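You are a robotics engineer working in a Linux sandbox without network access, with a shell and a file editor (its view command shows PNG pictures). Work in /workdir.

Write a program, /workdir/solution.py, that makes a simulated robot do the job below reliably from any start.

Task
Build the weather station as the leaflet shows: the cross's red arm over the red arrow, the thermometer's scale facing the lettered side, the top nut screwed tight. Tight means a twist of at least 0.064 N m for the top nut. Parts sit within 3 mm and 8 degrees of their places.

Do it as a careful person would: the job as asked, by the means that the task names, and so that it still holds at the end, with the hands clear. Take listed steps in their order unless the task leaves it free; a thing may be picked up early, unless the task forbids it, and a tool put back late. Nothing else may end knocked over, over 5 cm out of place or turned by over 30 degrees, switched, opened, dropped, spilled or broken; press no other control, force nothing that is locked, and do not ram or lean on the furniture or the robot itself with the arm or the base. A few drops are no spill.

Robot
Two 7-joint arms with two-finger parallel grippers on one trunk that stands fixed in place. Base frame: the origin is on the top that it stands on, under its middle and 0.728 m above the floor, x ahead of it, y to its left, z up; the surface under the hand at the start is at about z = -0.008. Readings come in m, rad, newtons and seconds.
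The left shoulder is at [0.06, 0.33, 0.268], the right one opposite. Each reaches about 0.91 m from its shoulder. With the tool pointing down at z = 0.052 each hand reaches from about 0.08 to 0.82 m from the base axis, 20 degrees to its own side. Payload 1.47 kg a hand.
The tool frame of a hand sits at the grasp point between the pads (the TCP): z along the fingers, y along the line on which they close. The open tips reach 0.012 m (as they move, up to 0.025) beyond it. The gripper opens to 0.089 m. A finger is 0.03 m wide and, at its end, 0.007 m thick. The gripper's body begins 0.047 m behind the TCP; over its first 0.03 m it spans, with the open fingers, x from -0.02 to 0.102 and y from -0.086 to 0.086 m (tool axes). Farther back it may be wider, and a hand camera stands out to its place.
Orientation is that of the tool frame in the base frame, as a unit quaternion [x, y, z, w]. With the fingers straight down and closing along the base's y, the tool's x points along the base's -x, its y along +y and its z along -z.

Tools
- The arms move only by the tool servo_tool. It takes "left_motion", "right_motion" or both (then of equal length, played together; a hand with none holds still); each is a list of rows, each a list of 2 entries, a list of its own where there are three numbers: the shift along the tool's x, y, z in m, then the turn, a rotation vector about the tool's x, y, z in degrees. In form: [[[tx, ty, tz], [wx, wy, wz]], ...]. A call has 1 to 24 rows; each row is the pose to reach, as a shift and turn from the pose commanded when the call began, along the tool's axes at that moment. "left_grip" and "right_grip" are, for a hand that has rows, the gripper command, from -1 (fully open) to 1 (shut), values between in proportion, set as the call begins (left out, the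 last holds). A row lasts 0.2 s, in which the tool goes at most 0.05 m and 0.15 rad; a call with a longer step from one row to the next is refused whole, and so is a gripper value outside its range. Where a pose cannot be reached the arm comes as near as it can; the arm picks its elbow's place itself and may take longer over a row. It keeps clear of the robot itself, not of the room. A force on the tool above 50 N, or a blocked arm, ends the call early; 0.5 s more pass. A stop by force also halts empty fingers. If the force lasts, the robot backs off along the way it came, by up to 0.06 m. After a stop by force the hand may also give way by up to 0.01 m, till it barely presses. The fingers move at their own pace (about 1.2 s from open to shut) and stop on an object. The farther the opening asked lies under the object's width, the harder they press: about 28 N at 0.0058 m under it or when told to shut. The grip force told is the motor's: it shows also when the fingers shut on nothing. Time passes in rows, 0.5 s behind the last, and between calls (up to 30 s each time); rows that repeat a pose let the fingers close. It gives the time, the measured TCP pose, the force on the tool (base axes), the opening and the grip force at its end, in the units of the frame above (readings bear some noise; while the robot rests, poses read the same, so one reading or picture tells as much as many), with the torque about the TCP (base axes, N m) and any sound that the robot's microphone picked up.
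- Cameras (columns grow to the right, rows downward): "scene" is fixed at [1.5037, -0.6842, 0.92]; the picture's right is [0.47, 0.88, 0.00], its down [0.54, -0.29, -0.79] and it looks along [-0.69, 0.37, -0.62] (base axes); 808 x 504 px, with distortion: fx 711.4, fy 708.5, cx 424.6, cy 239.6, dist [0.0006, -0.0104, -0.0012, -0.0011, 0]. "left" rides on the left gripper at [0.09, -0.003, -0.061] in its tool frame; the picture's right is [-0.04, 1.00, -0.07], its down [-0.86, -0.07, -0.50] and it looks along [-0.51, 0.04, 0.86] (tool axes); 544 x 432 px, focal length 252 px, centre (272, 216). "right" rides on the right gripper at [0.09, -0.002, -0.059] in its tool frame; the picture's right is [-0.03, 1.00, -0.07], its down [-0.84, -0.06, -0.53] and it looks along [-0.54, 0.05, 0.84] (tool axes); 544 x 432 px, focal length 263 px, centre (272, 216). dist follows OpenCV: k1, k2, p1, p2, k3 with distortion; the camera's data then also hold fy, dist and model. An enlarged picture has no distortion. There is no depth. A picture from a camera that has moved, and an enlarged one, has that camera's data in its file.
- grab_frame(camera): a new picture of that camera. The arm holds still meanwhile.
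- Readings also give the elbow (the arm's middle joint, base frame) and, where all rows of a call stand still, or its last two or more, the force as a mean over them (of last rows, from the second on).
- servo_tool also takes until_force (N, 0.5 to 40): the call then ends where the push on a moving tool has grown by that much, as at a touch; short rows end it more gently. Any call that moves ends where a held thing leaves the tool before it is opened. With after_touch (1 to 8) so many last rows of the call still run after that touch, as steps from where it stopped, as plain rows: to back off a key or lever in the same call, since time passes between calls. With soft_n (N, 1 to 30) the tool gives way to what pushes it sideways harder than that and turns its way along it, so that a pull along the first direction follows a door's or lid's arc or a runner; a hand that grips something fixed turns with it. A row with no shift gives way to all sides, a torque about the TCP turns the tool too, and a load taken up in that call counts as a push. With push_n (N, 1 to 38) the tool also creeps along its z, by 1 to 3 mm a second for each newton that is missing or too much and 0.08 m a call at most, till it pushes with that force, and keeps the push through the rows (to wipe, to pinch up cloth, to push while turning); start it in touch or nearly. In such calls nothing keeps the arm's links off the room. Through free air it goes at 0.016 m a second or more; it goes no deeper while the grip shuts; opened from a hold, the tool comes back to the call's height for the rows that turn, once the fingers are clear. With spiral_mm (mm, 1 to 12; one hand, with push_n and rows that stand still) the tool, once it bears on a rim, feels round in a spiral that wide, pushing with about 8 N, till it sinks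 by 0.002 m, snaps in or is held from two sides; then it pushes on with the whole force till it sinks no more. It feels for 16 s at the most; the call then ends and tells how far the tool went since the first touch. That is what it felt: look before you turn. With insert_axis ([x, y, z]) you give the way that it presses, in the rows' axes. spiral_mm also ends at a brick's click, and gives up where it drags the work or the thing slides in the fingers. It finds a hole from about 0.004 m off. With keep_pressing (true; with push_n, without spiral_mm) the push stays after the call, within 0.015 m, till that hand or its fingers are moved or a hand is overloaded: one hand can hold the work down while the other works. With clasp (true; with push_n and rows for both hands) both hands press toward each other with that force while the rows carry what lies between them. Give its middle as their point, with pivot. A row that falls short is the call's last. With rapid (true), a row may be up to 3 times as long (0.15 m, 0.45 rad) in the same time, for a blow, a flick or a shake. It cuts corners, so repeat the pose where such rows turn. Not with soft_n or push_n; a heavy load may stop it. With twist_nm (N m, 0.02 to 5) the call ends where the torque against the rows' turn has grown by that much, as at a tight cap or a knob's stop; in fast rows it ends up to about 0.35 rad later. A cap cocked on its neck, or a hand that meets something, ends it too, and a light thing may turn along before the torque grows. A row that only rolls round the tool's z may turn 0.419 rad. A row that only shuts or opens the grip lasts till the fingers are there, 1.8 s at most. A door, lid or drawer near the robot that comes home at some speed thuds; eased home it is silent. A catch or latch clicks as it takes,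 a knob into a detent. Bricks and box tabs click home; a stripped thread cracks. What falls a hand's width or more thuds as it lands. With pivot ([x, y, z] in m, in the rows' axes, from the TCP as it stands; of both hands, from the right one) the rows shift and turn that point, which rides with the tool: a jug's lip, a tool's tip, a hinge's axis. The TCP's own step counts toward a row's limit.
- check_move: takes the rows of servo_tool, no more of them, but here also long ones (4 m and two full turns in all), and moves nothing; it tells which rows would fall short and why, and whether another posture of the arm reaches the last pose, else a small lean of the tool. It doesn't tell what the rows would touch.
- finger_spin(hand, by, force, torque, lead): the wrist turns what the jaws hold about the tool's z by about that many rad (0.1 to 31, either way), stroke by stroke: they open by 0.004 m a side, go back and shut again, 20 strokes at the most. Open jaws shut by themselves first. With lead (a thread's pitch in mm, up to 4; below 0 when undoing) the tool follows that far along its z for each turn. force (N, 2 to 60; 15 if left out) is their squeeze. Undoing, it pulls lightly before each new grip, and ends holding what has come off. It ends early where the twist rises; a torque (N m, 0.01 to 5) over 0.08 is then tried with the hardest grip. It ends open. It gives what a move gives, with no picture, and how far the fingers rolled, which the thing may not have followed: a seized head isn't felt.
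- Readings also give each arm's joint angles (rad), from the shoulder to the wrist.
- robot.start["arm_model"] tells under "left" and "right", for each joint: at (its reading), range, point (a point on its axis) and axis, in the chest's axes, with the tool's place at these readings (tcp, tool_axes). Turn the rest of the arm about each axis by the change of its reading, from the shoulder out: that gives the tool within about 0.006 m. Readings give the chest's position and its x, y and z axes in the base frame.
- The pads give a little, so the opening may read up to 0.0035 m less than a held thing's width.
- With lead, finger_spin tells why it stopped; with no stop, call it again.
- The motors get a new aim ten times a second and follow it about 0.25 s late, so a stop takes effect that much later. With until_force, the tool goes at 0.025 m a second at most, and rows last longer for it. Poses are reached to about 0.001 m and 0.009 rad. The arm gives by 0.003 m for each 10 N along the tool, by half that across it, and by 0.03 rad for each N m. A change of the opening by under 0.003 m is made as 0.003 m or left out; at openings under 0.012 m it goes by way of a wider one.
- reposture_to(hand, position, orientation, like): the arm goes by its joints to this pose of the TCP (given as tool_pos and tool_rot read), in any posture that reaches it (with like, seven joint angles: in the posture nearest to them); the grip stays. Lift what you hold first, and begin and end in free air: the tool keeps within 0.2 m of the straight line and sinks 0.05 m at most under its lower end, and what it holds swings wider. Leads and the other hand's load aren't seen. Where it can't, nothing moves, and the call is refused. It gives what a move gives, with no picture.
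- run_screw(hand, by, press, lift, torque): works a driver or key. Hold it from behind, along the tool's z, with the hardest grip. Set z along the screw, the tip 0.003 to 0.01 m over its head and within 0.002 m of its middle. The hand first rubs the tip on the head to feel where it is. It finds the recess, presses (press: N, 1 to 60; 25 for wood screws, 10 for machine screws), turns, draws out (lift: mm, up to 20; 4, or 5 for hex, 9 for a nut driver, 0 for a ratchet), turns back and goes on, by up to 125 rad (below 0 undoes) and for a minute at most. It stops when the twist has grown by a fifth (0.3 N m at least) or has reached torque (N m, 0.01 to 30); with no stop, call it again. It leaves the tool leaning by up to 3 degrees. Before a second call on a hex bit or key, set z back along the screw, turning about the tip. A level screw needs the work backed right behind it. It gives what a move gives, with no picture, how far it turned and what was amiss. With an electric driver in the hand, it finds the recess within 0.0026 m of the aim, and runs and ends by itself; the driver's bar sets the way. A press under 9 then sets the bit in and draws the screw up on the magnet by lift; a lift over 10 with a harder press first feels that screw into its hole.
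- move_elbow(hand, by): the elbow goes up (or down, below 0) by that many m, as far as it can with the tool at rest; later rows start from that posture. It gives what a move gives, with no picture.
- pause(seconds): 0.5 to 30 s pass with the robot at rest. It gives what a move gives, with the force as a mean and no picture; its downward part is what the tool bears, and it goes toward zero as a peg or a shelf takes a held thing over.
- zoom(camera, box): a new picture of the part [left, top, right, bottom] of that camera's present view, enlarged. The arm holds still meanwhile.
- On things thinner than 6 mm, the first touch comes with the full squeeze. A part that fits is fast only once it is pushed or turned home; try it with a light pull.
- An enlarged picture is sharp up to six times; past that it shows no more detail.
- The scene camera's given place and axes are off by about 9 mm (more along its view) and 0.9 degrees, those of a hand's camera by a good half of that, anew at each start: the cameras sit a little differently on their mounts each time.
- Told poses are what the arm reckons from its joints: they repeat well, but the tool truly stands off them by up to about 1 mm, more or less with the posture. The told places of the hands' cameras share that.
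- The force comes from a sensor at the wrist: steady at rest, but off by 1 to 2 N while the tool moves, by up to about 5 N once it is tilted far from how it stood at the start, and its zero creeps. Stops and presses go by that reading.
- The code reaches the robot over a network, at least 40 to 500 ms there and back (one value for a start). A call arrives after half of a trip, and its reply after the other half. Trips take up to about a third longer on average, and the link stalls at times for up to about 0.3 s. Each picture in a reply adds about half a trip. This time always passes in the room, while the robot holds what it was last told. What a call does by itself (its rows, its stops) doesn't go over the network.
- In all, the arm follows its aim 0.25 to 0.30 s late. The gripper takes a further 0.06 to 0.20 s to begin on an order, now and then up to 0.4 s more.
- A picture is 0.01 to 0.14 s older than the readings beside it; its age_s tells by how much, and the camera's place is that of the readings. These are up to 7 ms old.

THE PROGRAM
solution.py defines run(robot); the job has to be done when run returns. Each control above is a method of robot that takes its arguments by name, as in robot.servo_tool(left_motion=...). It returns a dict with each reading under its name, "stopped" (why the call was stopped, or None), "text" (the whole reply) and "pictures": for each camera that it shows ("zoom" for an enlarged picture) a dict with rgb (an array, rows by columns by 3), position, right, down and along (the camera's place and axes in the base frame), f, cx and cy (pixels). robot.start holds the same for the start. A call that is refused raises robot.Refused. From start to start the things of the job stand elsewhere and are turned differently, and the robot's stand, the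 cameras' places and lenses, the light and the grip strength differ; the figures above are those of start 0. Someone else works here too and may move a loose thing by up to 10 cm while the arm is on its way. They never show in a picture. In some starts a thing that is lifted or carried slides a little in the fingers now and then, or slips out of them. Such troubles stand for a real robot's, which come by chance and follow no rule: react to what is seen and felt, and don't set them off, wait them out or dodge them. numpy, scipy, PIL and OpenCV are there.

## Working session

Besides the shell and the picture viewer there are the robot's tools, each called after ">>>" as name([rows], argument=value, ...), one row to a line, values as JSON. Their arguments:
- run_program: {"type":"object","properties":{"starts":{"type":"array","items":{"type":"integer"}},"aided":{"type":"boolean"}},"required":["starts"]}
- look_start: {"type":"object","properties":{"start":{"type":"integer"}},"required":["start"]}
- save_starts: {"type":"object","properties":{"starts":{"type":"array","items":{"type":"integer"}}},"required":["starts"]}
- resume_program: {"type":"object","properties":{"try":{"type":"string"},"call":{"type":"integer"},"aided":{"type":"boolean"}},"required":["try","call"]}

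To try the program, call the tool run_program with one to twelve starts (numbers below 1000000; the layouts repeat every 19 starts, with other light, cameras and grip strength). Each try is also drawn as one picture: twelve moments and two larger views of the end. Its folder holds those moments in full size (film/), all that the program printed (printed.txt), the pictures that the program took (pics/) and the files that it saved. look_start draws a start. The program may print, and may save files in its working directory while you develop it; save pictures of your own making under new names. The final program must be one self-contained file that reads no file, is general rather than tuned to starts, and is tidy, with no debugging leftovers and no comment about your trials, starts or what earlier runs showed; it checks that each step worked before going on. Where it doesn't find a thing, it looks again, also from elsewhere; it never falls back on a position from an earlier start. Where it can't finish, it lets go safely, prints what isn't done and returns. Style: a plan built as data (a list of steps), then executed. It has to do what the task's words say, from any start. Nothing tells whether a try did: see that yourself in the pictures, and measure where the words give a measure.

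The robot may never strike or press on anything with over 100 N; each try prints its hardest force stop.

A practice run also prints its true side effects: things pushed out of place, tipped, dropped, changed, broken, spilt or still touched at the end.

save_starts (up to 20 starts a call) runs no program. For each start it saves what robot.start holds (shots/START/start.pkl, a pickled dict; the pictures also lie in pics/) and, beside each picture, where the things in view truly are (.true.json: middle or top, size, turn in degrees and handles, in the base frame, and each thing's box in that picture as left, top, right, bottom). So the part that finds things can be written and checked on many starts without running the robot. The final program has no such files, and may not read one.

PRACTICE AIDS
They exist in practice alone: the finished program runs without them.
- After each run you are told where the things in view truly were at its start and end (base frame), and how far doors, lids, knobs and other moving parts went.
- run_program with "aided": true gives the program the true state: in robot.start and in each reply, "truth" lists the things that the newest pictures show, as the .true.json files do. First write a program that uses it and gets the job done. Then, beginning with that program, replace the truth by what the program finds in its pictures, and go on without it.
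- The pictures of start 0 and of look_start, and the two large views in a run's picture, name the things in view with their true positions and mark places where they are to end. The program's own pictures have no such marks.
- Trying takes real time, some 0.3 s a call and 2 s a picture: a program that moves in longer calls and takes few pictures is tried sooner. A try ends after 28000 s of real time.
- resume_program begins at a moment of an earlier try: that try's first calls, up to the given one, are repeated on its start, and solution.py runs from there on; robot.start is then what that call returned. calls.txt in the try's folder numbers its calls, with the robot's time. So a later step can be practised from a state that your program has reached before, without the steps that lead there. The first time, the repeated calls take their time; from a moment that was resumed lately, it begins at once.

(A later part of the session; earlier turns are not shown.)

>>> run_program(starts=[445,446,447,448,449,450,451,452,453,454,455,456])

```text
start 445: the program ran to its end; ended at 841 s after 335 calls; force stops 0; side effects: none; picture: runs/039_start445/film.png
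truly, at the start (base frame, m): mast middle [0.417, -0.195, 0.087], turned 77.0 degrees; direction cross middle [0.421, -0.365, 0.016], turned -61.0 degrees; spacer middle [0.653, -0.07, 0.016], turned -72.0 degrees; wind vane middle [0.624, -0.401, 0.021], turned -48.0 degrees; spacer middle [0.415, 0.092, 0.016], turned -132.0 degrees; wind cup rotor middle [0.577, 0.409, 0.017], turned -82.0 degrees; rain tube middle [0.637, 0.074, 0.046], turned -58.0 degrees; rain funnel middle [0.355, 0.312, 0.015], turned -78.0 degrees; thermometer middle [0.454, 0.199, 0.057], turned -95.0 degrees; top nut middle [0.492, 0.269, 0.016], turned -47.0 degrees; leaflet middle [0.259, 0.019, 0.132], turned 84.0 degrees; weather station base middle [0.525, -0.004, 0.022], turned 85.0 degrees; grey work board middle [0.545, -0.006, 0.014], turned 85.0 degrees
truly, at the end (base frame, m): mast middle [0.524, -0.003, 0.093], turned 81.0 degrees; direction cross middle [0.525, -0.003, 0.086], turned 80.0 degrees; spacer middle [0.524, -0.003, 0.134], turned -63.0 degrees; wind vane middle [0.525, -0.003, 0.123], turned -8.0 degrees; spacer middle [0.524, -0.003, 0.102], turned -138.0 degrees; wind cup rotor middle [0.515, -0.014, 0.156], turned -128.0 degrees; rain tube middle [0.513, -0.108, 0.056], turned -81.0 degrees; rain funnel middle [0.514, -0.109, 0.099], turned -113.0 degrees; thermometer middle [0.536, 0.101, 0.063], turned 84.0 degrees; top nut middle [0.524, -0.003, 0.167], turned -83.0 degrees; orange t-shirt middle [0.369, 0.605, 0.01], its own corners (two of the hem, then the upper outer ends) [[0.351, 0.717, 0.013], [0.426, 0.708, 0.007], [0.437, 0.628, 0.008], [0.308, 0.64, 0.01]], the middle of its top edge [0.374, 0.716, 0.008], 28% lying open
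The mast is in its place.
The cross is in its place.
The lower spacer is in its place.
The vane is in its place.
The upper spacer is in its place.
The rotor is in its place.
The nut is in its place.
The tube is in its place.
The funnel is in its place.
The thermometer is in its place.
The weather station is built.

start 446: the program ran to its end; ended at 1128 s after 426 calls; force stops 0; side effects: none; picture: runs/039_start446/film.png
truly, at the start (base frame, m): mast middle [0.416, -0.548, 0.079], turned 7.0 degrees; direction cross middle [0.448, -0.675, 0.007], turned -149.0 degrees; spacer middle [0.618, -0.438, 0.007], turned -24.0 degrees; wind vane middle [0.651, -0.74, 0.012], turned -143.0 degrees; spacer middle [0.551, 0.095, -0.002], turned -109.0 degrees; wind cup rotor middle [0.667, 0.01, 0.013], turned -10.0 degrees; rain tube middle [0.6, -0.201, 0.037], turned -56.0 degrees; rain funnel middle [0.571, -0.065, 0.015], turned -12.0 degrees; thermometer middle [0.42, -0.153, 0.048], turned -91.0 degrees; top nut middle [0.303, -0.079, -0.002], turned 12.0 degrees; leaflet middle [0.25, -0.326, 0.123], turned 89.0 degrees; weather station base middle [0.508, -0.349, 0.013], turned 89.0 degrees; grey work board middle [0.528, -0.349, 0.005], turned 89.0 degrees; orange t-shirt middle [0.301, 0.245, 0.001], its own corners (two of the hem, then the upper outer ends) [[0.274, 0.355, 0.004], [0.349, 0.353, -0.002], [0.367, 0.274, 0.0], [0.238, 0.274, 0.001]], the middle of its top edge [0.297, 0.356, 0.0], 28% lying open
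truly, at the end (base frame, m): mast middle [0.508, -0.349, 0.085], turned -4.0 degrees; direction cross middle [0.508, -0.349, 0.077], turned 85.0 degrees; spacer middle [0.508, -0.349, 0.093], turned -13.0 degrees; wind vane middle [0.507, -0.349, 0.114], turned -125.0 degrees; spacer middle [0.508, -0.349, 0.125], turned -161.0 degrees; wind cup rotor middle [0.517, -0.36, 0.147], turned -49.0 degrees; rain tube middle [0.507, -0.453, 0.047], turned -112.0 degrees; rain funnel middle [0.507, -0.453, 0.09], turned -63.0 degrees; thermometer middle [0.509, -0.243, 0.054], turned 90.0 degrees; top nut middle [0.508, -0.349, 0.159], turned 11.0 degrees; leaflet middle [0.25, -0.326, 0.123], turned 89.0 degrees
The mast is in its place.
The cross is in its place.
The lower spacer is in its place.
The vane is in its place.
The upper spacer is in its place.
The rotor is in its place.
The nut is in its place.
The tube is in its place.
Trouble: the funnel was not where it had been
The funnel is in its place.
Trouble: the thermometer has moved in the fingers
Trouble: the thermometer does not seem to sit in its place
Trouble: the thermometer does not seem to sit in its place
The thermometer is in its place.
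The weather station is built.

start 447: the program ran to its end; ended at 1433 s after 595 calls; force stops 0; side effects: none; picture: runs/039_start447/film.png
truly, at the start (base frame, m): mast middle [0.52, -0.53, 0.079], turned 105.0 degrees; direction cross middle [0.6, -0.686, 0.008], turned 12.0 degrees; spacer middle [0.721, -0.247, 0.008], turned 0.0 degrees; wind vane middle [0.766, -0.589, 0.013], turned 123.0 degrees; spacer middle [0.689, -0.056, 0.008], turned 52.0 degrees; wind cup rotor middle [0.591, 0.102, 0.014], turned 104.0 degrees; rain tube middle [0.41, 0.002, 0.037], turned -71.0 degrees; rain funnel middle [0.449, 0.122, 0.006], turned 47.0 degrees; thermometer middle [0.452, -0.14, 0.049], turned -80.0 degrees; top nut middle [0.418, -0.166, 0.008], turned 128.0 degrees; leaflet middle [0.291, -0.387, 0.124], turned 108.0 degrees; weather station base middle [0.574, -0.317, 0.014], turned 100.0 degrees; grey work board middle [0.594, -0.314, 0.005], turned 100.0 degrees
truly, at the end (base frame, m): mast middle [0.574, -0.317, 0.085], turned 99.0 degrees; direction cross middle [0.574, -0.317, 0.078], turned 100.0 degrees; spacer middle [0.574, -0.317, 0.094], turned -1.0 degrees; wind vane middle [0.574, -0.316, 0.115], turned 101.0 degrees; spacer middle [0.574, -0.317, 0.126], turned 20.0 degrees; wind cup rotor middle [0.58, -0.304, 0.148], turned 70.0 degrees; rain tube middle [0.593, -0.421, 0.047], turned 145.0 degrees; rain funnel middle [0.593, -0.421, 0.09], turned -18.0 degrees; thermometer middle [0.557, -0.213, 0.055], turned 100.0 degrees; top nut middle [0.574, -0.317, 0.159], turned -111.0 degrees; leaflet middle [0.291, -0.387, 0.124], turned 108.0 degrees
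The mast is in its place.
Trouble: the cross was not where it had been
The cross is in its place.
The lower spacer is in its place.
The vane is in its place.
The upper spacer is in its place.
The rotor is in its place.
The nut is in its place.
The tube is in its place.
The funnel is in its place.
Trouble: the thermometer did not go home
Trouble: the thermometer did not go home
The thermometer is in its place.
The weather station is built.

start 448: the program ran to its end; ended at 1014 s after 427 calls; force stops 0; side effects: none; picture: runs/039_start448/film.png
truly, at the start (base frame, m): mast middle [0.289, -0.059, 0.079], turned -125.0 degrees; direction cross middle [0.221, -0.188, 0.008], turned 102.0 degrees; spacer middle [0.467, -0.22, 0.008], turned -46.0 degrees; wind vane middle [0.377, -0.286, 0.013], turned -106.0 degrees; spacer middle [0.538, 0.356, -0.001], turned -62.0 degrees; wind cup rotor middle [0.646, 0.017, 0.013], turned 145.0 degrees; rain tube middle [0.776, 0.237, 0.037], turned -73.0 degrees; rain funnel middle [0.652, 0.487, 0.006], turned -57.0 degrees; thermometer middle [0.554, 0.234, 0.049], turned -132.0 degrees; top nut middle [0.5, 0.212, 0.008], turned 18.0 degrees; leaflet middle [0.248, 0.239, 0.123], turned 65.0 degrees; weather station base middle [0.49, 0.029, 0.014], turned 48.0 degrees; grey work board middle [0.504, 0.015, 0.005], turned 48.0 degrees
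truly, at the end (base frame, m): mast middle [0.49, 0.029, 0.085], turned -136.0 degrees; direction cross middle [0.489, 0.029, 0.078], turned 44.0 degrees; spacer middle [0.49, 0.029, 0.093], turned -17.0 degrees; wind vane middle [0.49, 0.028, 0.114], turned -77.0 degrees; spacer middle [0.489, 0.028, 0.125], turned -105.0 degrees; wind cup rotor middle [0.48, 0.039, 0.147], turned 131.0 degrees; rain tube middle [0.419, -0.049, 0.047], turned -48.0 degrees; rain funnel middle [0.419, -0.049, 0.09], turned -128.0 degrees; thermometer middle [0.56, 0.107, 0.055], turned 48.0 degrees; top nut middle [0.49, 0.029, 0.159], turned -165.0 degrees; toy crane jib middle [0.017, 0.535, 0.135], turned to 0.0 degrees (shut 0.0, open 90.0); leaflet middle [0.248, 0.239, 0.123], turned 65.0 degrees
truly, parts that move: toy crane jib turns from 0 (shut) to 90 (open) degrees: 0 at the start, 0 to 0 on the way, 0 at the end
The mast is in its place.
The cross is in its place.
The lower spacer is in its place.
The vane is in its place.
The upper spacer is in its place.
The rotor is in its place.
Trouble: the nut was not where it had been
The nut is in its place.
The tube is in its place.
The funnel is in its place.
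The thermometer is in its place.
The weather station is built.

start 449: the program ran to its end; ended at 11700 s after 3702 calls; force stops 0; side effects: none; picture: runs/039_start449/film.png
truly, at the start (base frame, m): mast middle [0.451, -0.605, 0.079], turned -88.0 degrees; direction cross middle [0.42, -0.7, 0.008], turned 102.0 degrees; spacer middle [0.619, -0.476, 0.008], turned 13.0 degrees; wind vane middle [0.705, -0.723, 0.013], turned 73.0 degrees; spacer middle [0.408, -0.142, 0.008], turned 109.0 degrees; wind cup rotor middle [0.602, -0.057, 0.014], turned -168.0 degrees; rain tube middle [0.471, 0.047, 0.028], turned -3.0 degrees; rain funnel middle [0.678, -0.182, 0.015], turned -126.0 degrees; thermometer middle [0.436, -0.21, 0.049], turned -88.0 degrees; top nut middle [0.498, -0.118, 0.008], turned -83.0 degrees; leaflet middle [0.24, -0.31, 0.123], turned 85.0 degrees; weather station base middle [0.533, -0.402, 0.014], turned 92.0 degrees; grey work board middle [0.553, -0.401, 0.005], turned 92.0 degrees; orange t-shirt middle [0.298, 0.181, 0.002], its own corners (two of the hem, then the upper outer ends) [[0.267, 0.29, 0.004], [0.342, 0.291, -0.002], [0.364, 0.213, 0.0], [0.234, 0.208, 0.002]], the middle of its top edge [0.29, 0.292, 0.0], 28% lying open
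truly, at the end (base frame, m): mast middle [0.533, -0.402, 0.085], turned -88.0 degrees; direction cross middle [0.533, -0.402, 0.078], turned 94.0 degrees; spacer middle [0.533, -0.401, 0.126], turned 13.0 degrees; wind vane middle [0.534, -0.401, 0.115], turned 33.0 degrees; spacer middle [0.534, -0.402, 0.094], turned 69.0 degrees; wind cup rotor middle [0.521, -0.395, 0.148], turned 152.0 degrees; rain tube middle [0.537, -0.506, 0.047], turned 138.0 degrees; rain funnel middle [0.537, -0.506, 0.09], turned 175.0 degrees; thermometer middle [0.53, -0.297, 0.055], turned 92.0 degrees; top nut middle [0.533, -0.402, 0.159], turned -122.0 degrees; leaflet middle [0.24, -0.31, 0.123], turned 85.0 degrees
The mast is in its place.
Trouble: the right arm did not get through: stopped in row 12 (right hand): the held thing left the tool; the commanded pose is now the measured one
Trouble: the cross is nowhere to be seen
Trouble: the cross is nowhere to be seen
Trouble: the cross is nowhere to be seen
Trouble: the cross is nowhere to be seen
Trouble: the cross is nowhere to be seen
Trouble: the cross is nowhere to be seen
Trouble: the cross is nowhere to be seen
Trouble: the cross is nowhere to be seen
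Trouble: the cross is nowhere to be seen
Trouble: the cross is nowhere to be seen
Trouble: the cross is nowhere to be seen
Trouble: the cross is nowhere to be seen
Trouble: the cross is nowhere to be seen
Trouble: the cross is nowhere to be seen
Trouble: the cross is nowhere to be seen
The cross is in its place.
The lower spacer is in its place.
The vane is in its place.
The upper spacer is in its place.
The rotor is in its place.
The nut is in its place.
Trouble: the right arm did not get through: stopped in row 11 (right hand): the held thing left the tool; the commanded pose is now the measured one
Trouble: the right arm did not get through: stopped in row 16 (right hand): the held thing left the tool; the commanded pose is now the measured one
The tube is in its place.
Trouble: the right arm did not get through: stopped in row 12 (right hand): the held thing left the tool; the commanded pose is now the measured one
Trouble: there is no clear way for the right arm
Trouble: there is no clear way for the right arm
The funnel is in its place.
The thermometer is in its place.
The weather station is built.

start 450: the program ran to its end; ended at 840 s after 300 calls; force stops 0; side effects: none; picture: runs/039_start450/film.png
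truly, at the start (base frame, m): mast middle [0.432, -0.216, 0.086], turned -87.0 degrees; direction cross middle [0.545, -0.352, 0.015], turned -87.0 degrees; spacer middle [0.661, -0.169, 0.015], turned 125.0 degrees; wind vane middle [0.693, -0.255, 0.02], turned -10.0 degrees; spacer middle [0.375, 0.348, 0.015], turned 120.0 degrees; wind cup rotor middle [0.532, 0.413, 0.016], turned -63.0 degrees; rain tube middle [0.384, 0.288, 0.045], turned -173.0 degrees; rain funnel middle [0.638, 0.212, 0.023], turned 104.0 degrees; thermometer middle [0.411, 0.179, 0.056], turned -87.0 degrees; top nut middle [0.538, 0.223, 0.015], turned -28.0 degrees; weather station base middle [0.511, -0.011, 0.021], turned 93.0 degrees; grey work board middle [0.531, -0.01, 0.013], turned 93.0 degrees; leaflet middle [0.202, -0.001, 0.131], turned 104.0 degrees; orange t-shirt middle [0.268, 0.568, 0.009], its own corners (two of the hem, then the upper outer ends) [[0.234, 0.676, 0.012], [0.309, 0.679, 0.006], [0.332, 0.601, 0.007], [0.203, 0.594, 0.009]], the middle of its top edge [0.257, 0.679, 0.007], 28% lying open
truly, at the end (base frame, m): mast middle [0.512, -0.011, 0.092], turned -87.0 degrees; direction cross middle [0.512, -0.011, 0.085], turned 93.0 degrees; spacer middle [0.512, -0.012, 0.133], turned 142.0 degrees; wind vane middle [0.512, -0.011, 0.122], turned 17.0 degrees; spacer middle [0.512, -0.012, 0.101], turned 62.0 degrees; wind cup rotor middle [0.504, -0.023, 0.155], turned -123.0 degrees; rain tube middle [0.517, -0.117, 0.055], turned 47.0 degrees; rain funnel middle [0.518, -0.117, 0.098], turned 77.0 degrees; thermometer middle [0.506, 0.094, 0.062], turned 92.0 degrees; top nut middle [0.512, -0.011, 0.166], turned -59.0 degrees; orange t-shirt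 middle [0.268, 0.568, 0.009], its own corners (two of the hem, then the upper outer ends) [[0.234, 0.676, 0.012], [0.309, 0.679, 0.006], [0.332, 0.601, 0.007], [0.203, 0.594, 0.009]], the middle of its top edge [0.257, 0.679, 0.007], 28% lying open
The mast is in its place.
The cross is in its place.
The lower spacer is in its place.
The vane is in its place.
The upper spacer is in its place.
The rotor is in its place.
The nut is in its place.
The tube is in its place.
The funnel is in its place.
The thermometer is in its place.
The weather station is built.

start 451: the program ran to its end; ended at 852 s after 318 calls; force stops 0; side effects: none; picture: runs/039_start451/film.png
truly, at the start (base frame, m): mast middle [0.482, -0.519, 0.08], turned -167.0 degrees; direction cross middle [0.512, -0.652, 0.009], turned 90.0 degrees; spacer middle [0.64, -0.408, 0.009], turned -32.0 degrees; wind vane middle [0.753, -0.598, 0.014], turned -118.0 degrees; spacer middle [0.562, 0.013, 0.009], turned 37.0 degrees; wind cup rotor middle [0.402, 0.004, 0.015], turned 89.0 degrees; rain tube middle [0.665, -0.173, 0.039], turned 111.0 degrees; rain funnel middle [0.582, 0.089, 0.017], turned 54.0 degrees; thermometer middle [0.445, -0.126, 0.05], turned -85.0 degrees; top nut middle [0.518, -0.113, 0.009], turned -39.0 degrees; leaflet middle [0.278, -0.393, 0.125], turned 98.0 degrees; weather station base middle [0.553, -0.312, 0.015], turned 95.0 degrees; grey work board middle [0.573, -0.31, 0.007], turned 95.0 degrees; orange t-shirt middle [0.285, 0.257, 0.003], its own corners (two of the hem, then the upper outer ends) [[0.247, 0.364, 0.006], [0.322, 0.37, 0.0], [0.348, 0.293, 0.001], [0.219, 0.28, 0.003]], the middle of its top edge [0.27, 0.367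, 0.001], 28% lying open
truly, at the end (base frame, m): mast middle [0.55, -0.311, 0.086], turned 180.0 degrees; direction cross middle [0.551, -0.311, 0.079], turned 90.0 degrees; spacer middle [0.551, -0.311, 0.127], turned -31.0 degrees; wind vane middle [0.55, -0.312, 0.116], turned -135.0 degrees; spacer middle [0.551, -0.312, 0.095], turned 5.0 degrees; wind cup rotor middle [0.561, -0.302, 0.149], turned 43.0 degrees; rain tube middle [0.555, -0.417, 0.049], turned 39.0 degrees; rain funnel middle [0.555, -0.417, 0.092], turned 11.0 degrees; thermometer middle [0.546, -0.206, 0.056], turned 92.0 degrees; top nut middle [0.55, -0.311, 0.16], turned -61.0 degrees; leaflet middle [0.278, -0.393, 0.125], turned 98.0 degrees
The mast is in its place.
The cross is in its place.
The lower spacer is in its place.
The vane is in its place.
The upper spacer is in its place.
The rotor is in its place.
Trouble: the nut was not where it had been
The nut is in its place.
The tube is in its place.
The funnel is in its place.
The thermometer is in its place.
The weather station is built.

start 452: the program ran to its end; ended at 2440 s after 876 calls; force stops 0; side effects: none; picture: runs/039_start452/film.png
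truly, at the start (base frame, m): mast middle [0.344, -0.166, 0.084], turned 75.0 degrees; direction cross middle [0.321, -0.348, 0.013], turned -88.0 degrees; spacer middle [0.624, -0.101, 0.013], turned 69.0 degrees; wind vane middle [0.538, -0.33, 0.018], turned 16.0 degrees; spacer middle [0.527, 0.282, 0.013], turned 61.0 degrees; wind cup rotor middle [0.633, 0.281, 0.019], turned -24.0 degrees; rain tube middle [0.389, 0.459, 0.033], turned 142.0 degrees; rain funnel middle [0.645, 0.119, 0.02], turned -93.0 degrees; thermometer middle [0.442, 0.216, 0.054], turned -104.0 degrees; top nut middle [0.546, 0.374, 0.013], turned 83.0 degrees; orange t-shirt middle [0.421, 0.631, 0.007], its own corners (two of the hem, then the upper outer ends) [[0.421, 0.744, 0.009], [0.494, 0.724, 0.004], [0.493, 0.643, 0.005], [0.367, 0.675, 0.007]], the middle of its top edge [0.444, 0.74, 0.005], 28% lying open; weather station base middle [0.481, 0.005, 0.019], turned 76.0 degrees; grey work board middle [0.5, 0.0, 0.01], turned 76.0 degrees
truly, at the end (base frame, m): mast middle [0.481, 0.005, 0.09], turned 164.0 degrees; direction cross middle [0.481, 0.005, 0.083], turned 73.0 degrees; spacer middle [0.481, 0.005, 0.131], turned 82.0 degrees; wind vane middle [0.481, 0.005, 0.12], turned 59.0 degrees; spacer middle [0.481, 0.005, 0.099], turned 29.0 degrees; wind cup rotor middle [0.487, -0.008, 0.153], turned -62.0 degrees; rain tube middle [0.456, -0.097, 0.052], turned 89.0 degrees; rain funnel middle [0.456, -0.097, 0.095], turned -167.0 degrees; thermometer middle [0.508, 0.107, 0.06], turned 76.0 degrees; top nut middle [0.481, 0.005, 0.164], turned 44.0 degrees
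The mast is in its place.
The cross is in its place.
The lower spacer is in its place.
The vane is in its place.
The upper spacer is in its place.
The rotor is in its place.
The nut is in its place.
The tube is in its place.
The funnel is in its place.
Trouble: the thermometer has moved in the fingers
Trouble: the thermometer does not seem to sit in its place
Trouble: the thermometer did not go home
Trouble: the thermometer has moved in the fingers
Trouble: the thermometer did not go home
Trouble: the thermometer has to be taken anew
Trouble: the thermometer's scale is not to be made out
Trouble: the thermometer has to be taken another way
Trouble: the thermometer does not seem to sit in its place
The thermometer is in its place.
The weather station is built.

start 453: the program ran to its end; ended at 918 s after 371 calls; force stops 0; side effects: none; picture: runs/039_start453/film.png
truly, at the start (base frame, m): mast middle [0.422, -0.208, 0.079], turned -89.0 degrees; direction cross middle [0.449, -0.351, 0.008], turned 47.0 degrees; spacer middle [0.507, -0.192, 0.008], turned -74.0 degrees; wind vane middle [0.662, -0.316, 0.013], turned 71.0 degrees; spacer middle [0.46, 0.221, 0.008], turned 68.0 degrees; wind cup rotor middle [0.609, 0.334, 0.013], turned 109.0 degrees; rain tube middle [0.365, 0.353, 0.037], turned -106.0 degrees; rain funnel middle [0.289, 0.248, 0.006], turned -102.0 degrees; thermometer middle [0.415, 0.187, 0.049], turned -89.0 degrees; top nut middle [0.601, 0.137, 0.008], turned -31.0 degrees; leaflet middle [0.211, -0.072, 0.123], turned 93.0 degrees; weather station base middle [0.508, -0.006, 0.014], turned 91.0 degrees; grey work board middle [0.528, -0.006, 0.005], turned 91.0 degrees
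truly, at the end (base frame, m): mast middle [0.507, -0.005, 0.085], turned -94.0 degrees; direction cross middle [0.507, -0.005, 0.078], turned 86.0 degrees; spacer middle [0.507, -0.005, 0.093], turned -63.0 degrees; wind vane middle [0.507, -0.004, 0.114], turned 101.0 degrees; spacer middle [0.506, -0.005, 0.125], turned 30.0 degrees; wind cup rotor middle [0.512, 0.008, 0.147], turned 67.0 degrees; rain tube middle [0.507, -0.111, 0.047], turned -131.0 degrees; rain funnel middle [0.507, -0.111, 0.09], turned -164.0 degrees; thermometer middle [0.508, 0.1, 0.055], turned 90.0 degrees; top nut middle [0.507, -0.005, 0.159], turned -49.0 degrees; orange t-shirt middle [0.286, 0.582, 0.001], its own corners (two of the hem, then the upper outer ends) [[0.256, 0.691, 0.004], [0.332, 0.691, -0.002], [0.352, 0.613, 0.0], [0.222, 0.61, 0.001]], the middle of its top edge [0.279, 0.693, 0.0], 28% lying open
The mast is in its place.
The cross is in its place.
The lower spacer is in its place.
The vane is in its place.
Trouble: the upper spacer was not where it had been
The upper spacer is in its place.
The rotor is in its place.
Trouble: the nut has to be taken another way
The nut is in its place.
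The tube is in its place.
The funnel is in its place.
The thermometer is in its place.
The weather station is built.

start 454: the program ran to its end; ended at 841 s after 317 calls; force stops 0; side effects: none; picture: runs/039_start454/film.png
truly, at the start (base frame, m): mast middle [0.421, -0.513, 0.079], turned 3.0 degrees; direction cross middle [0.444, -0.674, 0.008], turned 149.0 degrees; spacer middle [0.597, -0.313, 0.008], turned 85.0 degrees; wind vane middle [0.636, -0.55, 0.013], turned -31.0 degrees; spacer middle [0.376, -0.19, 0.008], turned 51.0 degrees; wind cup rotor middle [0.631, -0.009, 0.014], turned -24.0 degrees; rain tube middle [0.448, -0.059, 0.037], turned 148.0 degrees; rain funnel middle [0.631, -0.194, 0.015], turned -92.0 degrees; thermometer middle [0.407, -0.118, 0.049], turned -88.0 degrees; top nut middle [0.395, -0.263, 0.008], turned 95.0 degrees; leaflet middle [0.22, -0.255, 0.123], turned 92.0 degrees; weather station base middle [0.504, -0.31, 0.014], turned 92.0 degrees; grey work board middle [0.524, -0.309, 0.005], turned 92.0 degrees
truly, at the end (base frame, m): mast middle [0.504, -0.31, 0.085], turned -1.0 degrees; direction cross middle [0.504, -0.309, 0.078], turned 89.0 degrees; spacer middle [0.504, -0.31, 0.125], turned 87.0 degrees; wind vane middle [0.505, -0.31, 0.114], turned -12.0 degrees; spacer middle [0.504, -0.31, 0.094], turned 20.0 degrees; wind cup rotor middle [0.51, -0.323, 0.147], turned -62.0 degrees; rain tube middle [0.508, -0.415, 0.047], turned 123.0 degrees; rain funnel middle [0.509, -0.416, 0.09], turned -151.0 degrees; thermometer middle [0.5, -0.205, 0.055], turned 92.0 degrees; top nut middle [0.504, -0.31, 0.159], turned 87.0 degrees; leaflet middle [0.22, -0.255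, 0.123], turned 92.0 degrees
The mast is in its place.
The cross is in its place.
The lower spacer is in its place.
The vane is in its place.
The upper spacer is in its place.
The rotor is in its place.
The nut is in its place.
The tube is in its place.
The funnel is in its place.
The thermometer is in its place.
The weather station is built.

start 455: the program ran to its end; ended at 2074 s after 839 calls; force stops 0; side effects: none; picture: runs/039_start455/film.png
truly, at the start (base frame, m): mast middle [0.426, -0.236, 0.08], turned -172.0 degrees; direction cross middle [0.427, -0.381, 0.009], turned -87.0 degrees; spacer middle [0.687, -0.008, 0.009], turned -69.0 degrees; wind vane middle [0.64, -0.311, 0.014], turned 151.0 degrees; spacer middle [0.471, 0.177, 0.009], turned -161.0 degrees; wind cup rotor middle [0.612, 0.257, 0.015], turned -169.0 degrees; rain tube middle [0.472, 0.318, 0.038], turned -3.0 degrees; rain funnel middle [0.351, 0.332, 0.013], turned -126.0 degrees; thermometer middle [0.426, 0.159, 0.05], turned -90.0 degrees; top nut middle [0.451, 0.417, 0.0], turned 88.0 degrees; weather station base middle [0.516, -0.036, 0.015], turned 90.0 degrees; grey work board middle [0.536, -0.036, 0.006], turned 90.0 degrees; leaflet middle [0.221, 0.026, 0.125], turned 94.0 degrees; orange t-shirt middle [0.304, 0.555, 0.003], its own corners (two of the hem, then the upper outer ends) [[0.276, 0.665, 0.005], [0.352, 0.664, 0.0], [0.37, 0.585, 0.001], [0.241, 0.585, 0.003]], the middle of its top edge [0.3, 0.667, 0.001], 28% lying open
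truly, at the end (base frame, m): mast middle [0.517, -0.036, 0.086], turned -93.0 degrees; direction cross middle [0.516, -0.036, 0.079], turned 88.0 degrees; spacer middle [0.517, -0.036, 0.095], turned -87.0 degrees; wind vane middle [0.516, -0.036, 0.116], turned 176.0 degrees; spacer middle [0.516, -0.036, 0.127], turned 175.0 degrees; wind cup rotor middle [0.503, -0.031, 0.149], turned 161.0 degrees; rain tube middle [0.516, -0.142, 0.048], turned 78.0 degrees; rain funnel middle [0.516, -0.142, 0.091], turned -37.0 degrees; thermometer middle [0.517, 0.069, 0.056], turned 90.0 degrees; top nut middle [0.517, -0.036, 0.16], turned 41.0 degrees; orange t-shirt middle [0.304, 0.555, 0.003], its own corners (two of the hem, then the upper outer ends) [[0.276, 0.665, 0.005], [0.352, 0.664, 0.0], [0.37, 0.585, 0.001], [0.241, 0.585, 0.003]], the middle of its top edge [0.3, 0.667, 0.001], 28% lying open
The mast is in its place.
The cross is in its place.
The lower spacer is in its place.
The vane is in its place.
The upper spacer is in its place.
The rotor is in its place.
The nut is in its place.
Trouble: the left arm did not get through: stopped in row 8 (left hand): the held thing left the tool; the commanded pose is now the measured one
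Trouble: the left arm did not get through: stopped in row 5 (left hand): the held thing left the tool; the commanded pose is now the measured one
Trouble: the left arm did not get through: stopped in row 10 (left hand): the held thing left the tool; the commanded pose is now the measured one
The tube is in its place.
Trouble: there is no clear way for the right arm
Trouble: there is no clear way for the right arm
Trouble: there is no clear way for the right arm
Trouble: the right arm did not get through: stopped in row 10 (right hand): the held thing left the tool; the commanded pose is now the measured one
Trouble: the funnel did not go home
Trouble: the funnel did not go home
Trouble: the funnel did not go home
Trouble: the funnel has to be taken anew
The funnel is in its place.
The thermometer is in its place.
The weather station is built.

start 456: the program ran to its end; ended at 1318 s after 514 calls; force stops 0; side effects: none; picture: runs/039_start456/film.png
truly, at the start (base frame, m): mast middle [0.3, -0.055, 0.08], turned -178.0 degrees; direction cross middle [0.16, -0.079, 0.009], turned -135.0 degrees; spacer middle [0.447, -0.205, 0.009], turned 130.0 degrees; wind vane middle [0.27, -0.307, 0.014], turned 173.0 degrees; spacer middle [0.697, -0.17, 0.009], turned -159.0 degrees; wind cup rotor middle [0.897, -0.17, 0.015], turned -44.0 degrees; rain tube middle [0.599, 0.026, 0.038], turned 50.0 degrees; rain funnel middle [0.769, -0.042, 0.016], turned 95.0 degrees; thermometer middle [0.689, 0.009, 0.05], turned -169.0 degrees; top nut middle [0.751, 0.063, 0.009], turned -95.0 degrees; toy crane crank middle [0.443, 0.617, 0.17], turned to -0.0 degrees (shut 0.0, open 720.0); toy crane jib middle [0.457, 0.579, 0.137], turned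 to 0.0 degrees (shut 0.0, open 90.0); weather station base middle [0.512, -0.111, 0.015], turned 9.0 degrees; grey work board middle [0.515, -0.131, 0.006], turned 9.0 degrees
truly, at the end (base frame, m): mast middle [0.512, -0.111, 0.086], turned -172.0 degrees; direction cross middle [0.512, -0.111, 0.079], turned 7.0 degrees; spacer middle [0.511, -0.111, 0.127], turned 134.0 degrees; wind vane middle [0.511, -0.11, 0.116], turned -158.0 degrees; spacer middle [0.512, -0.111, 0.095], turned -152.0 degrees; wind cup rotor middle [0.514, -0.097, 0.149], turned 81.0 degrees; rain tube middle [0.409, -0.127, 0.048], turned -74.0 degrees; rain funnel middle [0.409, -0.127, 0.091], turned -162.0 degrees; thermometer middle [0.616, -0.095, 0.056], turned 8.0 degrees; top nut middle [0.512, -0.111, 0.16], turned 68.0 degrees; toy crane crank middle [0.443, 0.617, 0.17], turned to -0.0 degrees (shut 0.0, open 720.0); toy crane jib middle [0.457, 0.579, 0.137], turned to 0.0 degrees (shut 0.0, open 90.0)
truly, parts that move: toy crane crank turns from 0 (shut) to 720 (open) degrees: -0 at the start, -0 to -0 on the way, -0 at the end; toy crane jib turns from 0 (shut) to 90 (open) degrees: 0 at the start, 0 to 0 on the way, 0 at the end
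The mast is in its place.
The cross is in its place.
The lower spacer is in its place.
The vane is in its place.
The upper spacer is in its place.
The rotor is in its place.
Trouble: the nut has moved in the fingers
Trouble: the nut has to be taken anew
The nut is in its place.
The tube is in its place.
Trouble: it is not clear how the funnel sits in the fingers
Trouble: the funnel has to be taken anew
The funnel is in its place.
Trouble: the thermometer has to be taken another way
The thermometer is in its place.
The weather station is built.
```

View /workdir/runs/039_start449/film.png

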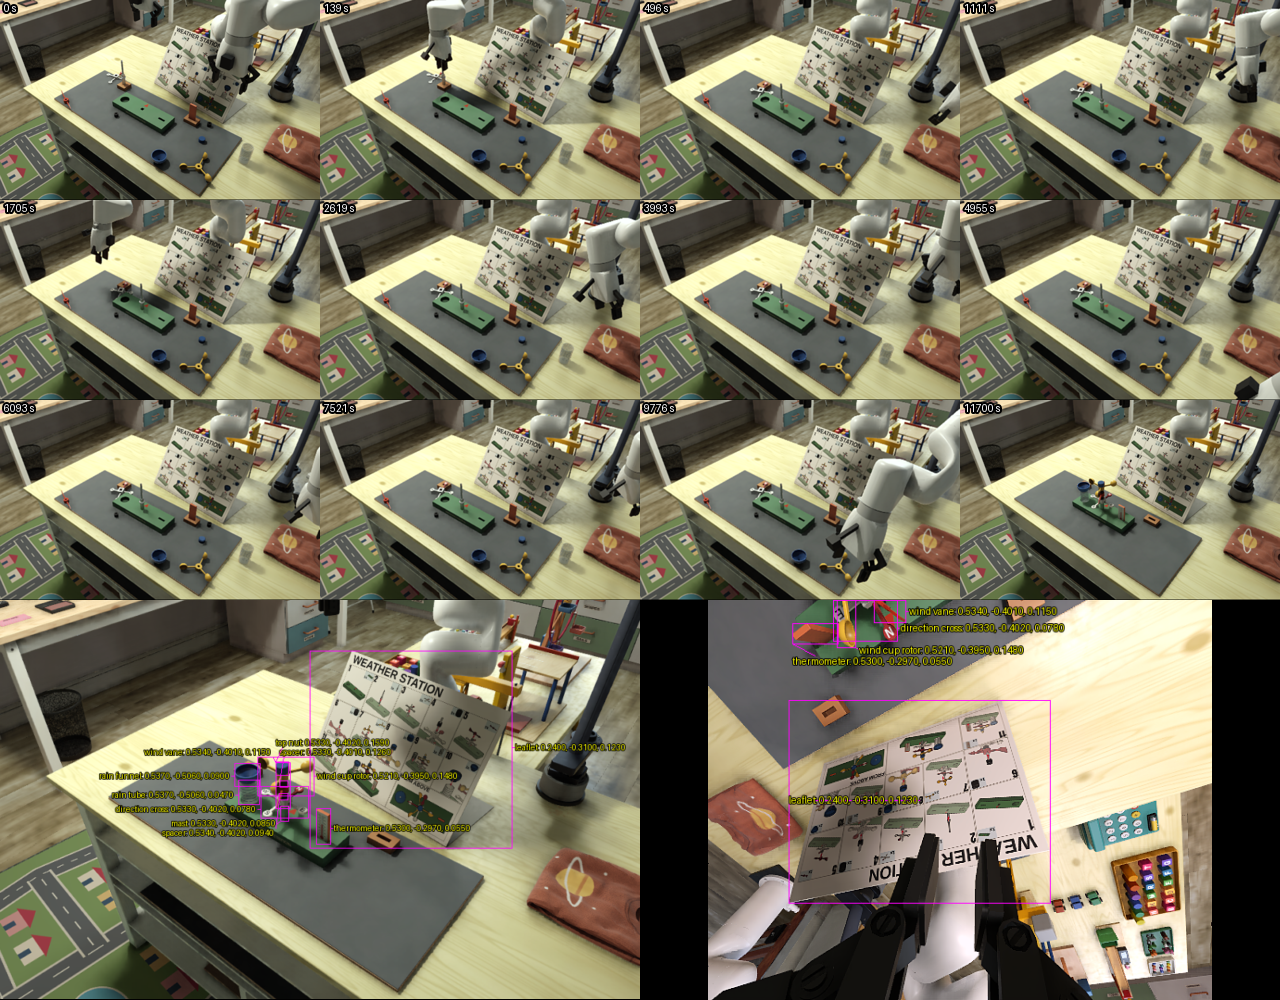

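```bash
cd /workdir; ls runs/039_start449/film; ls runs/039_start449/pics | wc -l; ls runs/039_start449/pics | head -100 | tr '\n' ' '; cat dev/rec.py; df -h . | tail -1
```

```text
00_0s.png
01_139s.png
02_496s.png
03_1111s.png
04_1705s.png
05_2619s.png
06_3993s.png
07_4955s.png
08_6093s.png
09_7521s.png
10_9776s.png
11_11700s.png
3404
000_left.json 000_left.png 000_right.json 000_right.png 000_scene.json 000_scene.png 006_zoom.json 006_zoom.png 007_zoom.json 007_zoom.png 008_zoom.json 008_zoom.png 009_zoom.json 009_zoom.png 010_zoom.json 010_zoom.png 011_zoom.json 011_zoom.png 013_zoom.json 013_zoom.png 014_zoom.json 014_zoom.png 015_zoom.json 015_zoom.png 019_zoom.json 019_zoom.png 022_zoom.json 022_zoom.png 025_zoom.json 025_zoom.png 027_zoom.json 027_zoom.png 033_zoom.json 033_zoom.png 037_zoom.json 037_zoom.png 040_zoom.json 040_zoom.png 047_zoom.json 047_zoom.png 050_zoom.json 050_zoom.png 052_zoom.json 052_zoom.png 055_zoom.json 055_zoom.png 059_zoom.json 059_zoom.png 060_zoom.json 060_zoom.png 061_zoom.json 061_zoom.png 063_zoom.json 063_zoom.png 070_zoom.json 070_zoom.png 071_zoom.json 071_zoom.png 073_zoom.json 073_zoom.png 075_zoom.json 075_zoom.png 083_zoom.json 083_zoom.png 087_zoom.json 087_zoom.png 089_zoom.json 089_zoom.png 1000_zoom.json 1000_zoom.png 1003_zoom.json 1003_zoom.png 1005_zoom.json 1005_zoom.png 100_zoom.json 100_zoom.png 1016_zoom.json 1016_zoom.png 1017_zoom.json 1017_zoom.png 1018_zoom.json 1018_zoom.png 1019_zoom.json 1019_zoom.png 101_zoom.json 101_zoom.png 1021_zoom.json 1021_zoom.png 1022_zoom.json 1022_zoom.png 1023_zoom.json 1023_zoom.png 1024_zoom.json 1024_zoom.png 1027_zoom.json 1027_zoom.png 1028_zoom.json 1028_zoom.png 1029_zoom.json 1029_zoom.png """dev wrapper: logs and records a run of ws.py"""
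import sys,io,os,time,pickle,traceback,contextlib,importlib.util,shutil,copy
import numpy as np, cv2
from numpy.linalg import inv,norm
TN={'mast':'mast','cross':'direction cross','vane':'wind vane','rotor':'wind cup rotor','tube':'rain tube','funnel':'rain funnel','thermometer':'thermometer','nut':'top nut','lower spacer':'spacer','upper spacer':'spacer','leaflet':'leaflet','base':'weather station base'}
def load_ws(path):
    spec=importlib.util.spec_from_file_location('ws',path); m=importlib.util.module_from_spec(spec); sys.modules['ws']=m; spec.loader.exec_module(m); return m
def pack(r):
    r=dict(r); r['pictures']={k:{**p,'rgb':cv2.imencode('.png',p['rgb'],[cv2.IMWRITE_PNG_COMPRESSION,1])[1]} for k,p in r.get('pictures',{}).items()}; return r
def unpack(r):
    r=dict(r); r['pictures']={k:{**p,'rgb':cv2.imdecode(p['rgb'],1)} for k,p in r.get('pictures',{}).items()}; return r
class Tap:
    def __init__(s,robot):
        s.robot=robot; s.start=robot.start; s.Refused=robot.Refused; s.n=0
        s.buf=[('start',{},pack(robot.start))]; s.k=0
    def flush(s):
        pickle.dump(s.buf,open(f'rec_{s.k:03d}.pkl','wb')); s.k+=1; s.buf=[]
    def __getattr__(s,name):
        def f(**kw):
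            s.n+=1
            try: r=getattr(s.robot,name)(**kw)
            except s.Refused as e:
                s.buf.append((name,kw,str(e))); raise
            s.buf.append((name,kw,pack(r)))
            if len(s.buf)>=80: s.flush()
            return r
        return f
class End(BaseException): pass
def records(d):
    import glob
    return [x for f in sorted(glob.glob(d+'/rec_*.pkl')) for x in pickle.load(open(f,'rb'))]
class Replay:
    class Refused(Exception): pass
    def __init__(s,d,stop=None):
        s.R=records(d); s.start=unpack(s.R[0][2]); s.n=0; s.stop=stop or len(s.R)-1
    def __getattr__(s,name):
        def f(**kw):
            if s.n>=s.stop: raise End()
            s.n+=1; nm,k,r=s.R[s.n]
            if nm!=name: print('DIVERGED',s.n,nm,name); raise End()
            if isinstance(r,str): raise s.Refused(r)
            return unpack(r)
        return f
def instrument(ws,robot,cases=None):
    S=dict(b=None,t0=time.process_time(),truth={})
    def P(*a):
        if S.get('offs'): print('      touches',*S.pop('offs'))
        print(f'[{robot.n:4d} t{S["b"].link.readings["time"]:.0f} c{time.process_time()-S["t0"]:.0f}]',*a,flush=True)
    def mm(v): return '('+' '.join(f'{x*1e3:.1f}' for x in v)+')'
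    def dg(T): return '('+' '.join(f'{x:.1f}' for x in np.degrees(ws.rotvec_of(T)))+')'
    def err(thing,pose):
        c=ws.apply_one(pose,thing.shape.middle); T=[t for t in S['b'].link.readings.get('truth',[]) if t['name']==TN.get(thing.name)]
        if not T: return ''
        t=min(T,key=lambda t:norm(c-t['centre'])); tc=np.array(t['centre'])
        if thing.name=='rotor': tc=tc-.013*ws.turn(ws.Z,t['yaw'])[:3,0]; c=ws.apply_one(pose,(0,0,.014))
        return f'ERR{mm(c-tc)} yaw{ws.wrap(ws.heading(pose[:3,0])-t["yaw"],thing.kind.period or .01):.0f} tilt{ws.lean(pose):.0f}/{t["tilt"]}'
    def hook(cls,name,after,before=None):
        if not hasattr(cls,name): return
        o=getattr(cls,name)
        def f(self,*a,**k):
            if before: before(self,*a,**k)
            r=o(self,*a,**k)
            if after: after(r,self,*a,**k)
            return r
        setattr(cls,name,f)
    def call(r,self,control,**k):
        if (r.get('stopped') and not(S.get('seat') is not None and any(a.load for a in S['b'].arms) and 'as much as was asked' in r['stopped'])) or control=='finger_spin' or 'sound' in r.get('text',''):
            h='left' if 'left_motion' in k or k.get('hand')=='left' else 'right'
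            P('  ',control,{a:b for a,b in k.items() if a in('until_force','push_n')},(r['stopped'] or '').split(';')[0].split('): ')[-1].replace('the force on the tool changed by as much as was asked','touch')[:70],r.get(h+'_tool_pos'),r.get(h+'_ft_force'),[l[-70:] for l in r['text'].split('\n') if 'since the first' in l or 'rolled' in l or 'sound' in l or 'heard' in l])
    hook(ws.Link,'call',call)
    hook(ws.Builder,'__init__',lambda r,self,*a:S.update(b=self))
    hook(ws.Site,'search',lambda r,self,th,v,*a,**k:P('search',th.name,v.camera.name,[f'{s:.2f} {mm(ws.origin(p))} l{ws.lean(p):.0f}' for s,p in r[:3]]))
    hook(ws.Eyes,'calibrate',lambda r,self,v,*a:P('calib',v[0].camera.name,mm(ws.origin(v[0].camera.correction)),dg(v[0].camera.correction),v[0].camera.grey,mm(ws.origin(r)),err(self.site.things['base'],r)))
    hook(ws.Eyes,'track',lambda r,self,th,g,v,*a,**k:P('track',th.name,f'{r[0]:.2f}',mm(ws.origin(r[1])-ws.origin(g)),dg(r[1]@inv(g)),err(th,r[1])))
    hook(ws.Eyes,'track_load',lambda r,self,arm,*a:P('load',arm.load.name,f'{r[0]:.2f}',mm(ws.origin(r[1])-ws.origin(arm.held)),dg(r[1]@inv(arm.held)),err(arm.load,arm.tool@r[1]),'w',arm.opening,self.link.readings[arm.side+'_gripper_force']))
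    hook(ws.Eyes,'track_socket',lambda r,self,th,*a:P('socket',th.name,mm(ws.origin(r)-ws.origin(th.pose)),dg(r@inv(th.pose)),err(th,r)))
    hook(ws.Eyes,'track_seated',lambda r,self,th,seat,*a:P('seated',th.name,f'{r[0]:.2f}',mm(ws.origin(r[1])-ws.origin(seat)),dg(r[1]@inv(seat)),err(th,r[1])))
    hook(ws.Arm,'swivel_to',lambda r,a,s:S['q'][2]!=s and P('swivel',a.side,S['q'][[0,2]],a.joints[[0,2]],mm(ws.origin(a.tool)-S['p'])),lambda a,s:S.update(q=a.joints,p=ws.origin(a.tool)))
    hook(ws.Eyes,'read_scale',lambda r,self,th,v:P('scale',v.camera.name,r,err(th,th.pose)))
    hook(ws.Eyes,'identify',lambda r,self,th,p,v:P('identify',th.name,f'{r[0]:.2f}',mm(p),mm(ws.apply_one(r[1],th.shape.middle)-p),f'l{ws.lean(r[1]):.0f}',err(th,r[1])))
    hook(ws.Eyes,'track_base',lambda r,self,v:P('base',f'{r:.2f}',mm(ws.origin(self.site.base-S['base'])),dg(self.site.base@inv(S['base'])),err(self.site.things['base'],self.site.base)),lambda self,v:S.update(base=self.site.base))
    hook(ws.Builder,'let_go',lambda r,self,a:P('letgo',r.name,f'l{ws.lean(r.pose):.0f} t{ws.tilt(a.tool):.0f}',err(r,r.pose)))
    hook(ws.Site,'plan_transfer',lambda r,self,th,*a,**k:th in self.things.values() and P('plan',th.name,r and (r.arm.side,th.kind.grips.index(r.grip),r.arm.to_polar(th.pose@r.grasp).round(2).tolist(),round(r.opening,3),f't{ws.tilt(r.grasp):.0f} c{r.cost:.0f}')))
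    hook(ws.Site,'plan_drag',lambda r,self,a,th:P('drag',th.name,a.side,mm(th.middle),r and (round(ws.tilt(r[0])),r[1],mm(r[2]))))
    hook(ws.Builder,'aim',lambda r,self,arm,step:S.update(seat=r[0],way=step.way),lambda *a:S.update(seat=None))
    def sv(r,arm,poses,*a,**k):
        if arm.load and S.get('seat') is not None:
            o=inv(S['seat'])@arm.tool@arm.held; d=ws.origin(o); dt=ws.turn(ws.Z,-ws.heading((inv(S['seat'])@arm.tool)[:3,0]))[:3,:3]@d
            if d[2]-S['way']<.02 and norm(d[:2])<.01 and (r or S.get('all')): S.setdefault('offs',[]).append(mm([*dt[:2],d[2]-S['way']])+('' if r else 'f' if k else 't'))
    hook(ws.Arm,'servo',sv)
    def snap(self,step):
        P('=== step',step.part)
        if isinstance(robot,Tap):
            st=dict(things={n:dict(t.__dict__,kind=None) for n,t in self.things.items()},cams={c.name:(c.correction,c.grey) for c in [self.eyes.scene]+[a.camera for a in self.arms]},
              arms={a.side:(a.board,a.load and a.load.name,a.held,a.load and a.load.kind.grips.index(a.grip)) for a in self.arms},readings={k:v for k,v in self.link.readings.items() if k!='pictures'},start=pack(S['start']))
            pickle.dump(st,open(f'state_{robot.n+S.get("n0",0):04d}.pkl','wb'))
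    hook(ws.Builder,'carry_out',None,snap)
    S['P']=P; S['hook']=hook
    return S
def restore(ws,S,robot,path):
    st=pickle.load(open(path,'rb')); now=robot.start; robot.start=S['start']=unpack(st['start']); S['n0']=int(path[-8:-4])
    b=ws.Builder(robot); b.link.readings.update(st['readings'])
    for n,d in st['things'].items():
        if n not in b.things: b.site.note(b.things[n[:-7]],d['pose'])
    for n,d in st['things'].items(): b.things[n].__dict__.update({k:v for k,v in d.items() if k!='kind'})
    for c in [b.eyes.scene]+[a.camera for a in b.arms]: c.correction,c.grey=st['cams'][c.name]
    for a in b.arms: a.board,l,a.held,g=st['arms'][a.side]; a.load=l and b.things[l]; a.grip=l and a.load.kind.grips[g]
    b.survey=lambda:None
    ws.PLAN[:]=[s for s in ws.PLAN if not b.things[s.part].fitted]
    return b
def run(robot,state=None,patch=None):
    shutil.copy('/workdir/ws.py','ws_used.py'); ws=load_ws('ws_used.py'); tap=Tap(robot)
    with open('out.txt','w') as f, contextlib.redirect_stdout(f):
        S=instrument(ws,tap); S['start']=robot.start
        if patch: patch(ws,S)
        try:
            if state: restore(ws,S,tap,state).build()
            else: ws.run(tap)
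        except End: pass
        except Exception: traceback.print_exc(file=f)
        finally: tap.flush()
    L=open('out.txt').read().split('\n')
    print(sum('in its place.' in l for l in L),'placed;',sum('Trouble' in l for l in L),'troubles;',L[-2][:150])
/dev/vda        252G   15G   67G  18% /
```

```bash
cd /workdir; sed -n 60,125p runs/039_start449/calls.txt | tr '\n' ';'; echo; cat runs/039_start449/pics/083_zoom.json; python - <<'E'
import cv2,numpy as np,glob
d='/workdir/runs/039_start449/pics/'
ims=[cv2.resize(cv2.imread(d+f'{n:03d}_zoom.png'),(544,432)) for n in (83,87,89)]
cv2.imwrite('/workdir/dev/v.png',np.hstack(ims))
E
```

```text
60 153.3 s servo_tool;61 158.2 s servo_tool;62 161.1 s servo_tool;63 162.4 s servo_tool;64 164.3 s servo_tool;65 164.6 s zoom;66 167.9 s servo_tool;67 172.8 s servo_tool;68 173.0 s zoom;69 176.3 s servo_tool;70 176.5 s zoom;71 178.7 s servo_tool;72 180.4 s servo_tool;73 182.5 s servo_tool;74 184.8 s servo_tool;75 187.9 s servo_tool;76 189.3 s servo_tool;77 192.5 s servo_tool;78 194.1 s reposture_to;79 194.3 s zoom;80 194.6 s zoom;81 194.9 s zoom;82 195.3 s zoom;83 195.6 s zoom;84 195.9 s zoom;85 196.2 s zoom;86 196.5 s zoom;87 196.8 s zoom;88 213.0 s servo_tool;89 213.2 s zoom;90 214.6 s reposture_to;91 215.8 s reposture_to;92 217.1 s reposture_to;93 222.2 s servo_tool;94 222.4 s zoom;95 227.8 s servo_tool;96 228.0 s zoom;97 249.6 s servo_tool;98 253.1 s servo_tool;99 253.3 s zoom;100 253.6 s zoom;101 253.9 s zoom;102 254.2 s zoom;103 259.9 s servo_tool;104 260.1 s zoom;105 260.4 s zoom;106 260.7 s zoom;107 261.0 s zoom;108 266.3 s servo_tool;109 270.5 s servo_tool;110 270.7 s zoom;111 271.0 s zoom;112 271.3 s zoom;113 271.6 s zoom;114 277.6 s servo_tool;115 282.0 s servo_tool;116 282.2 s zoom;117 282.5 s zoom;118 282.8 s zoom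;119 283.1 s zoom;120 289.4 s servo_tool;121 293.3 s servo_tool;122 297.2 s servo_tool;123 297.5 s zoom;124 297.8 s zoom;125 298.1 s zoom;
{"position": [0.617, -0.3911, 0.2484], "right": [0.1542, -0.986, -0.0645], "down": [-0.8456, -0.1655, 0.5075], "along": [-0.511, -0.0236, -0.8592], "f": 583.9, "cx": 262.7, "cy": 204.4, "age_s": 0.055}
```

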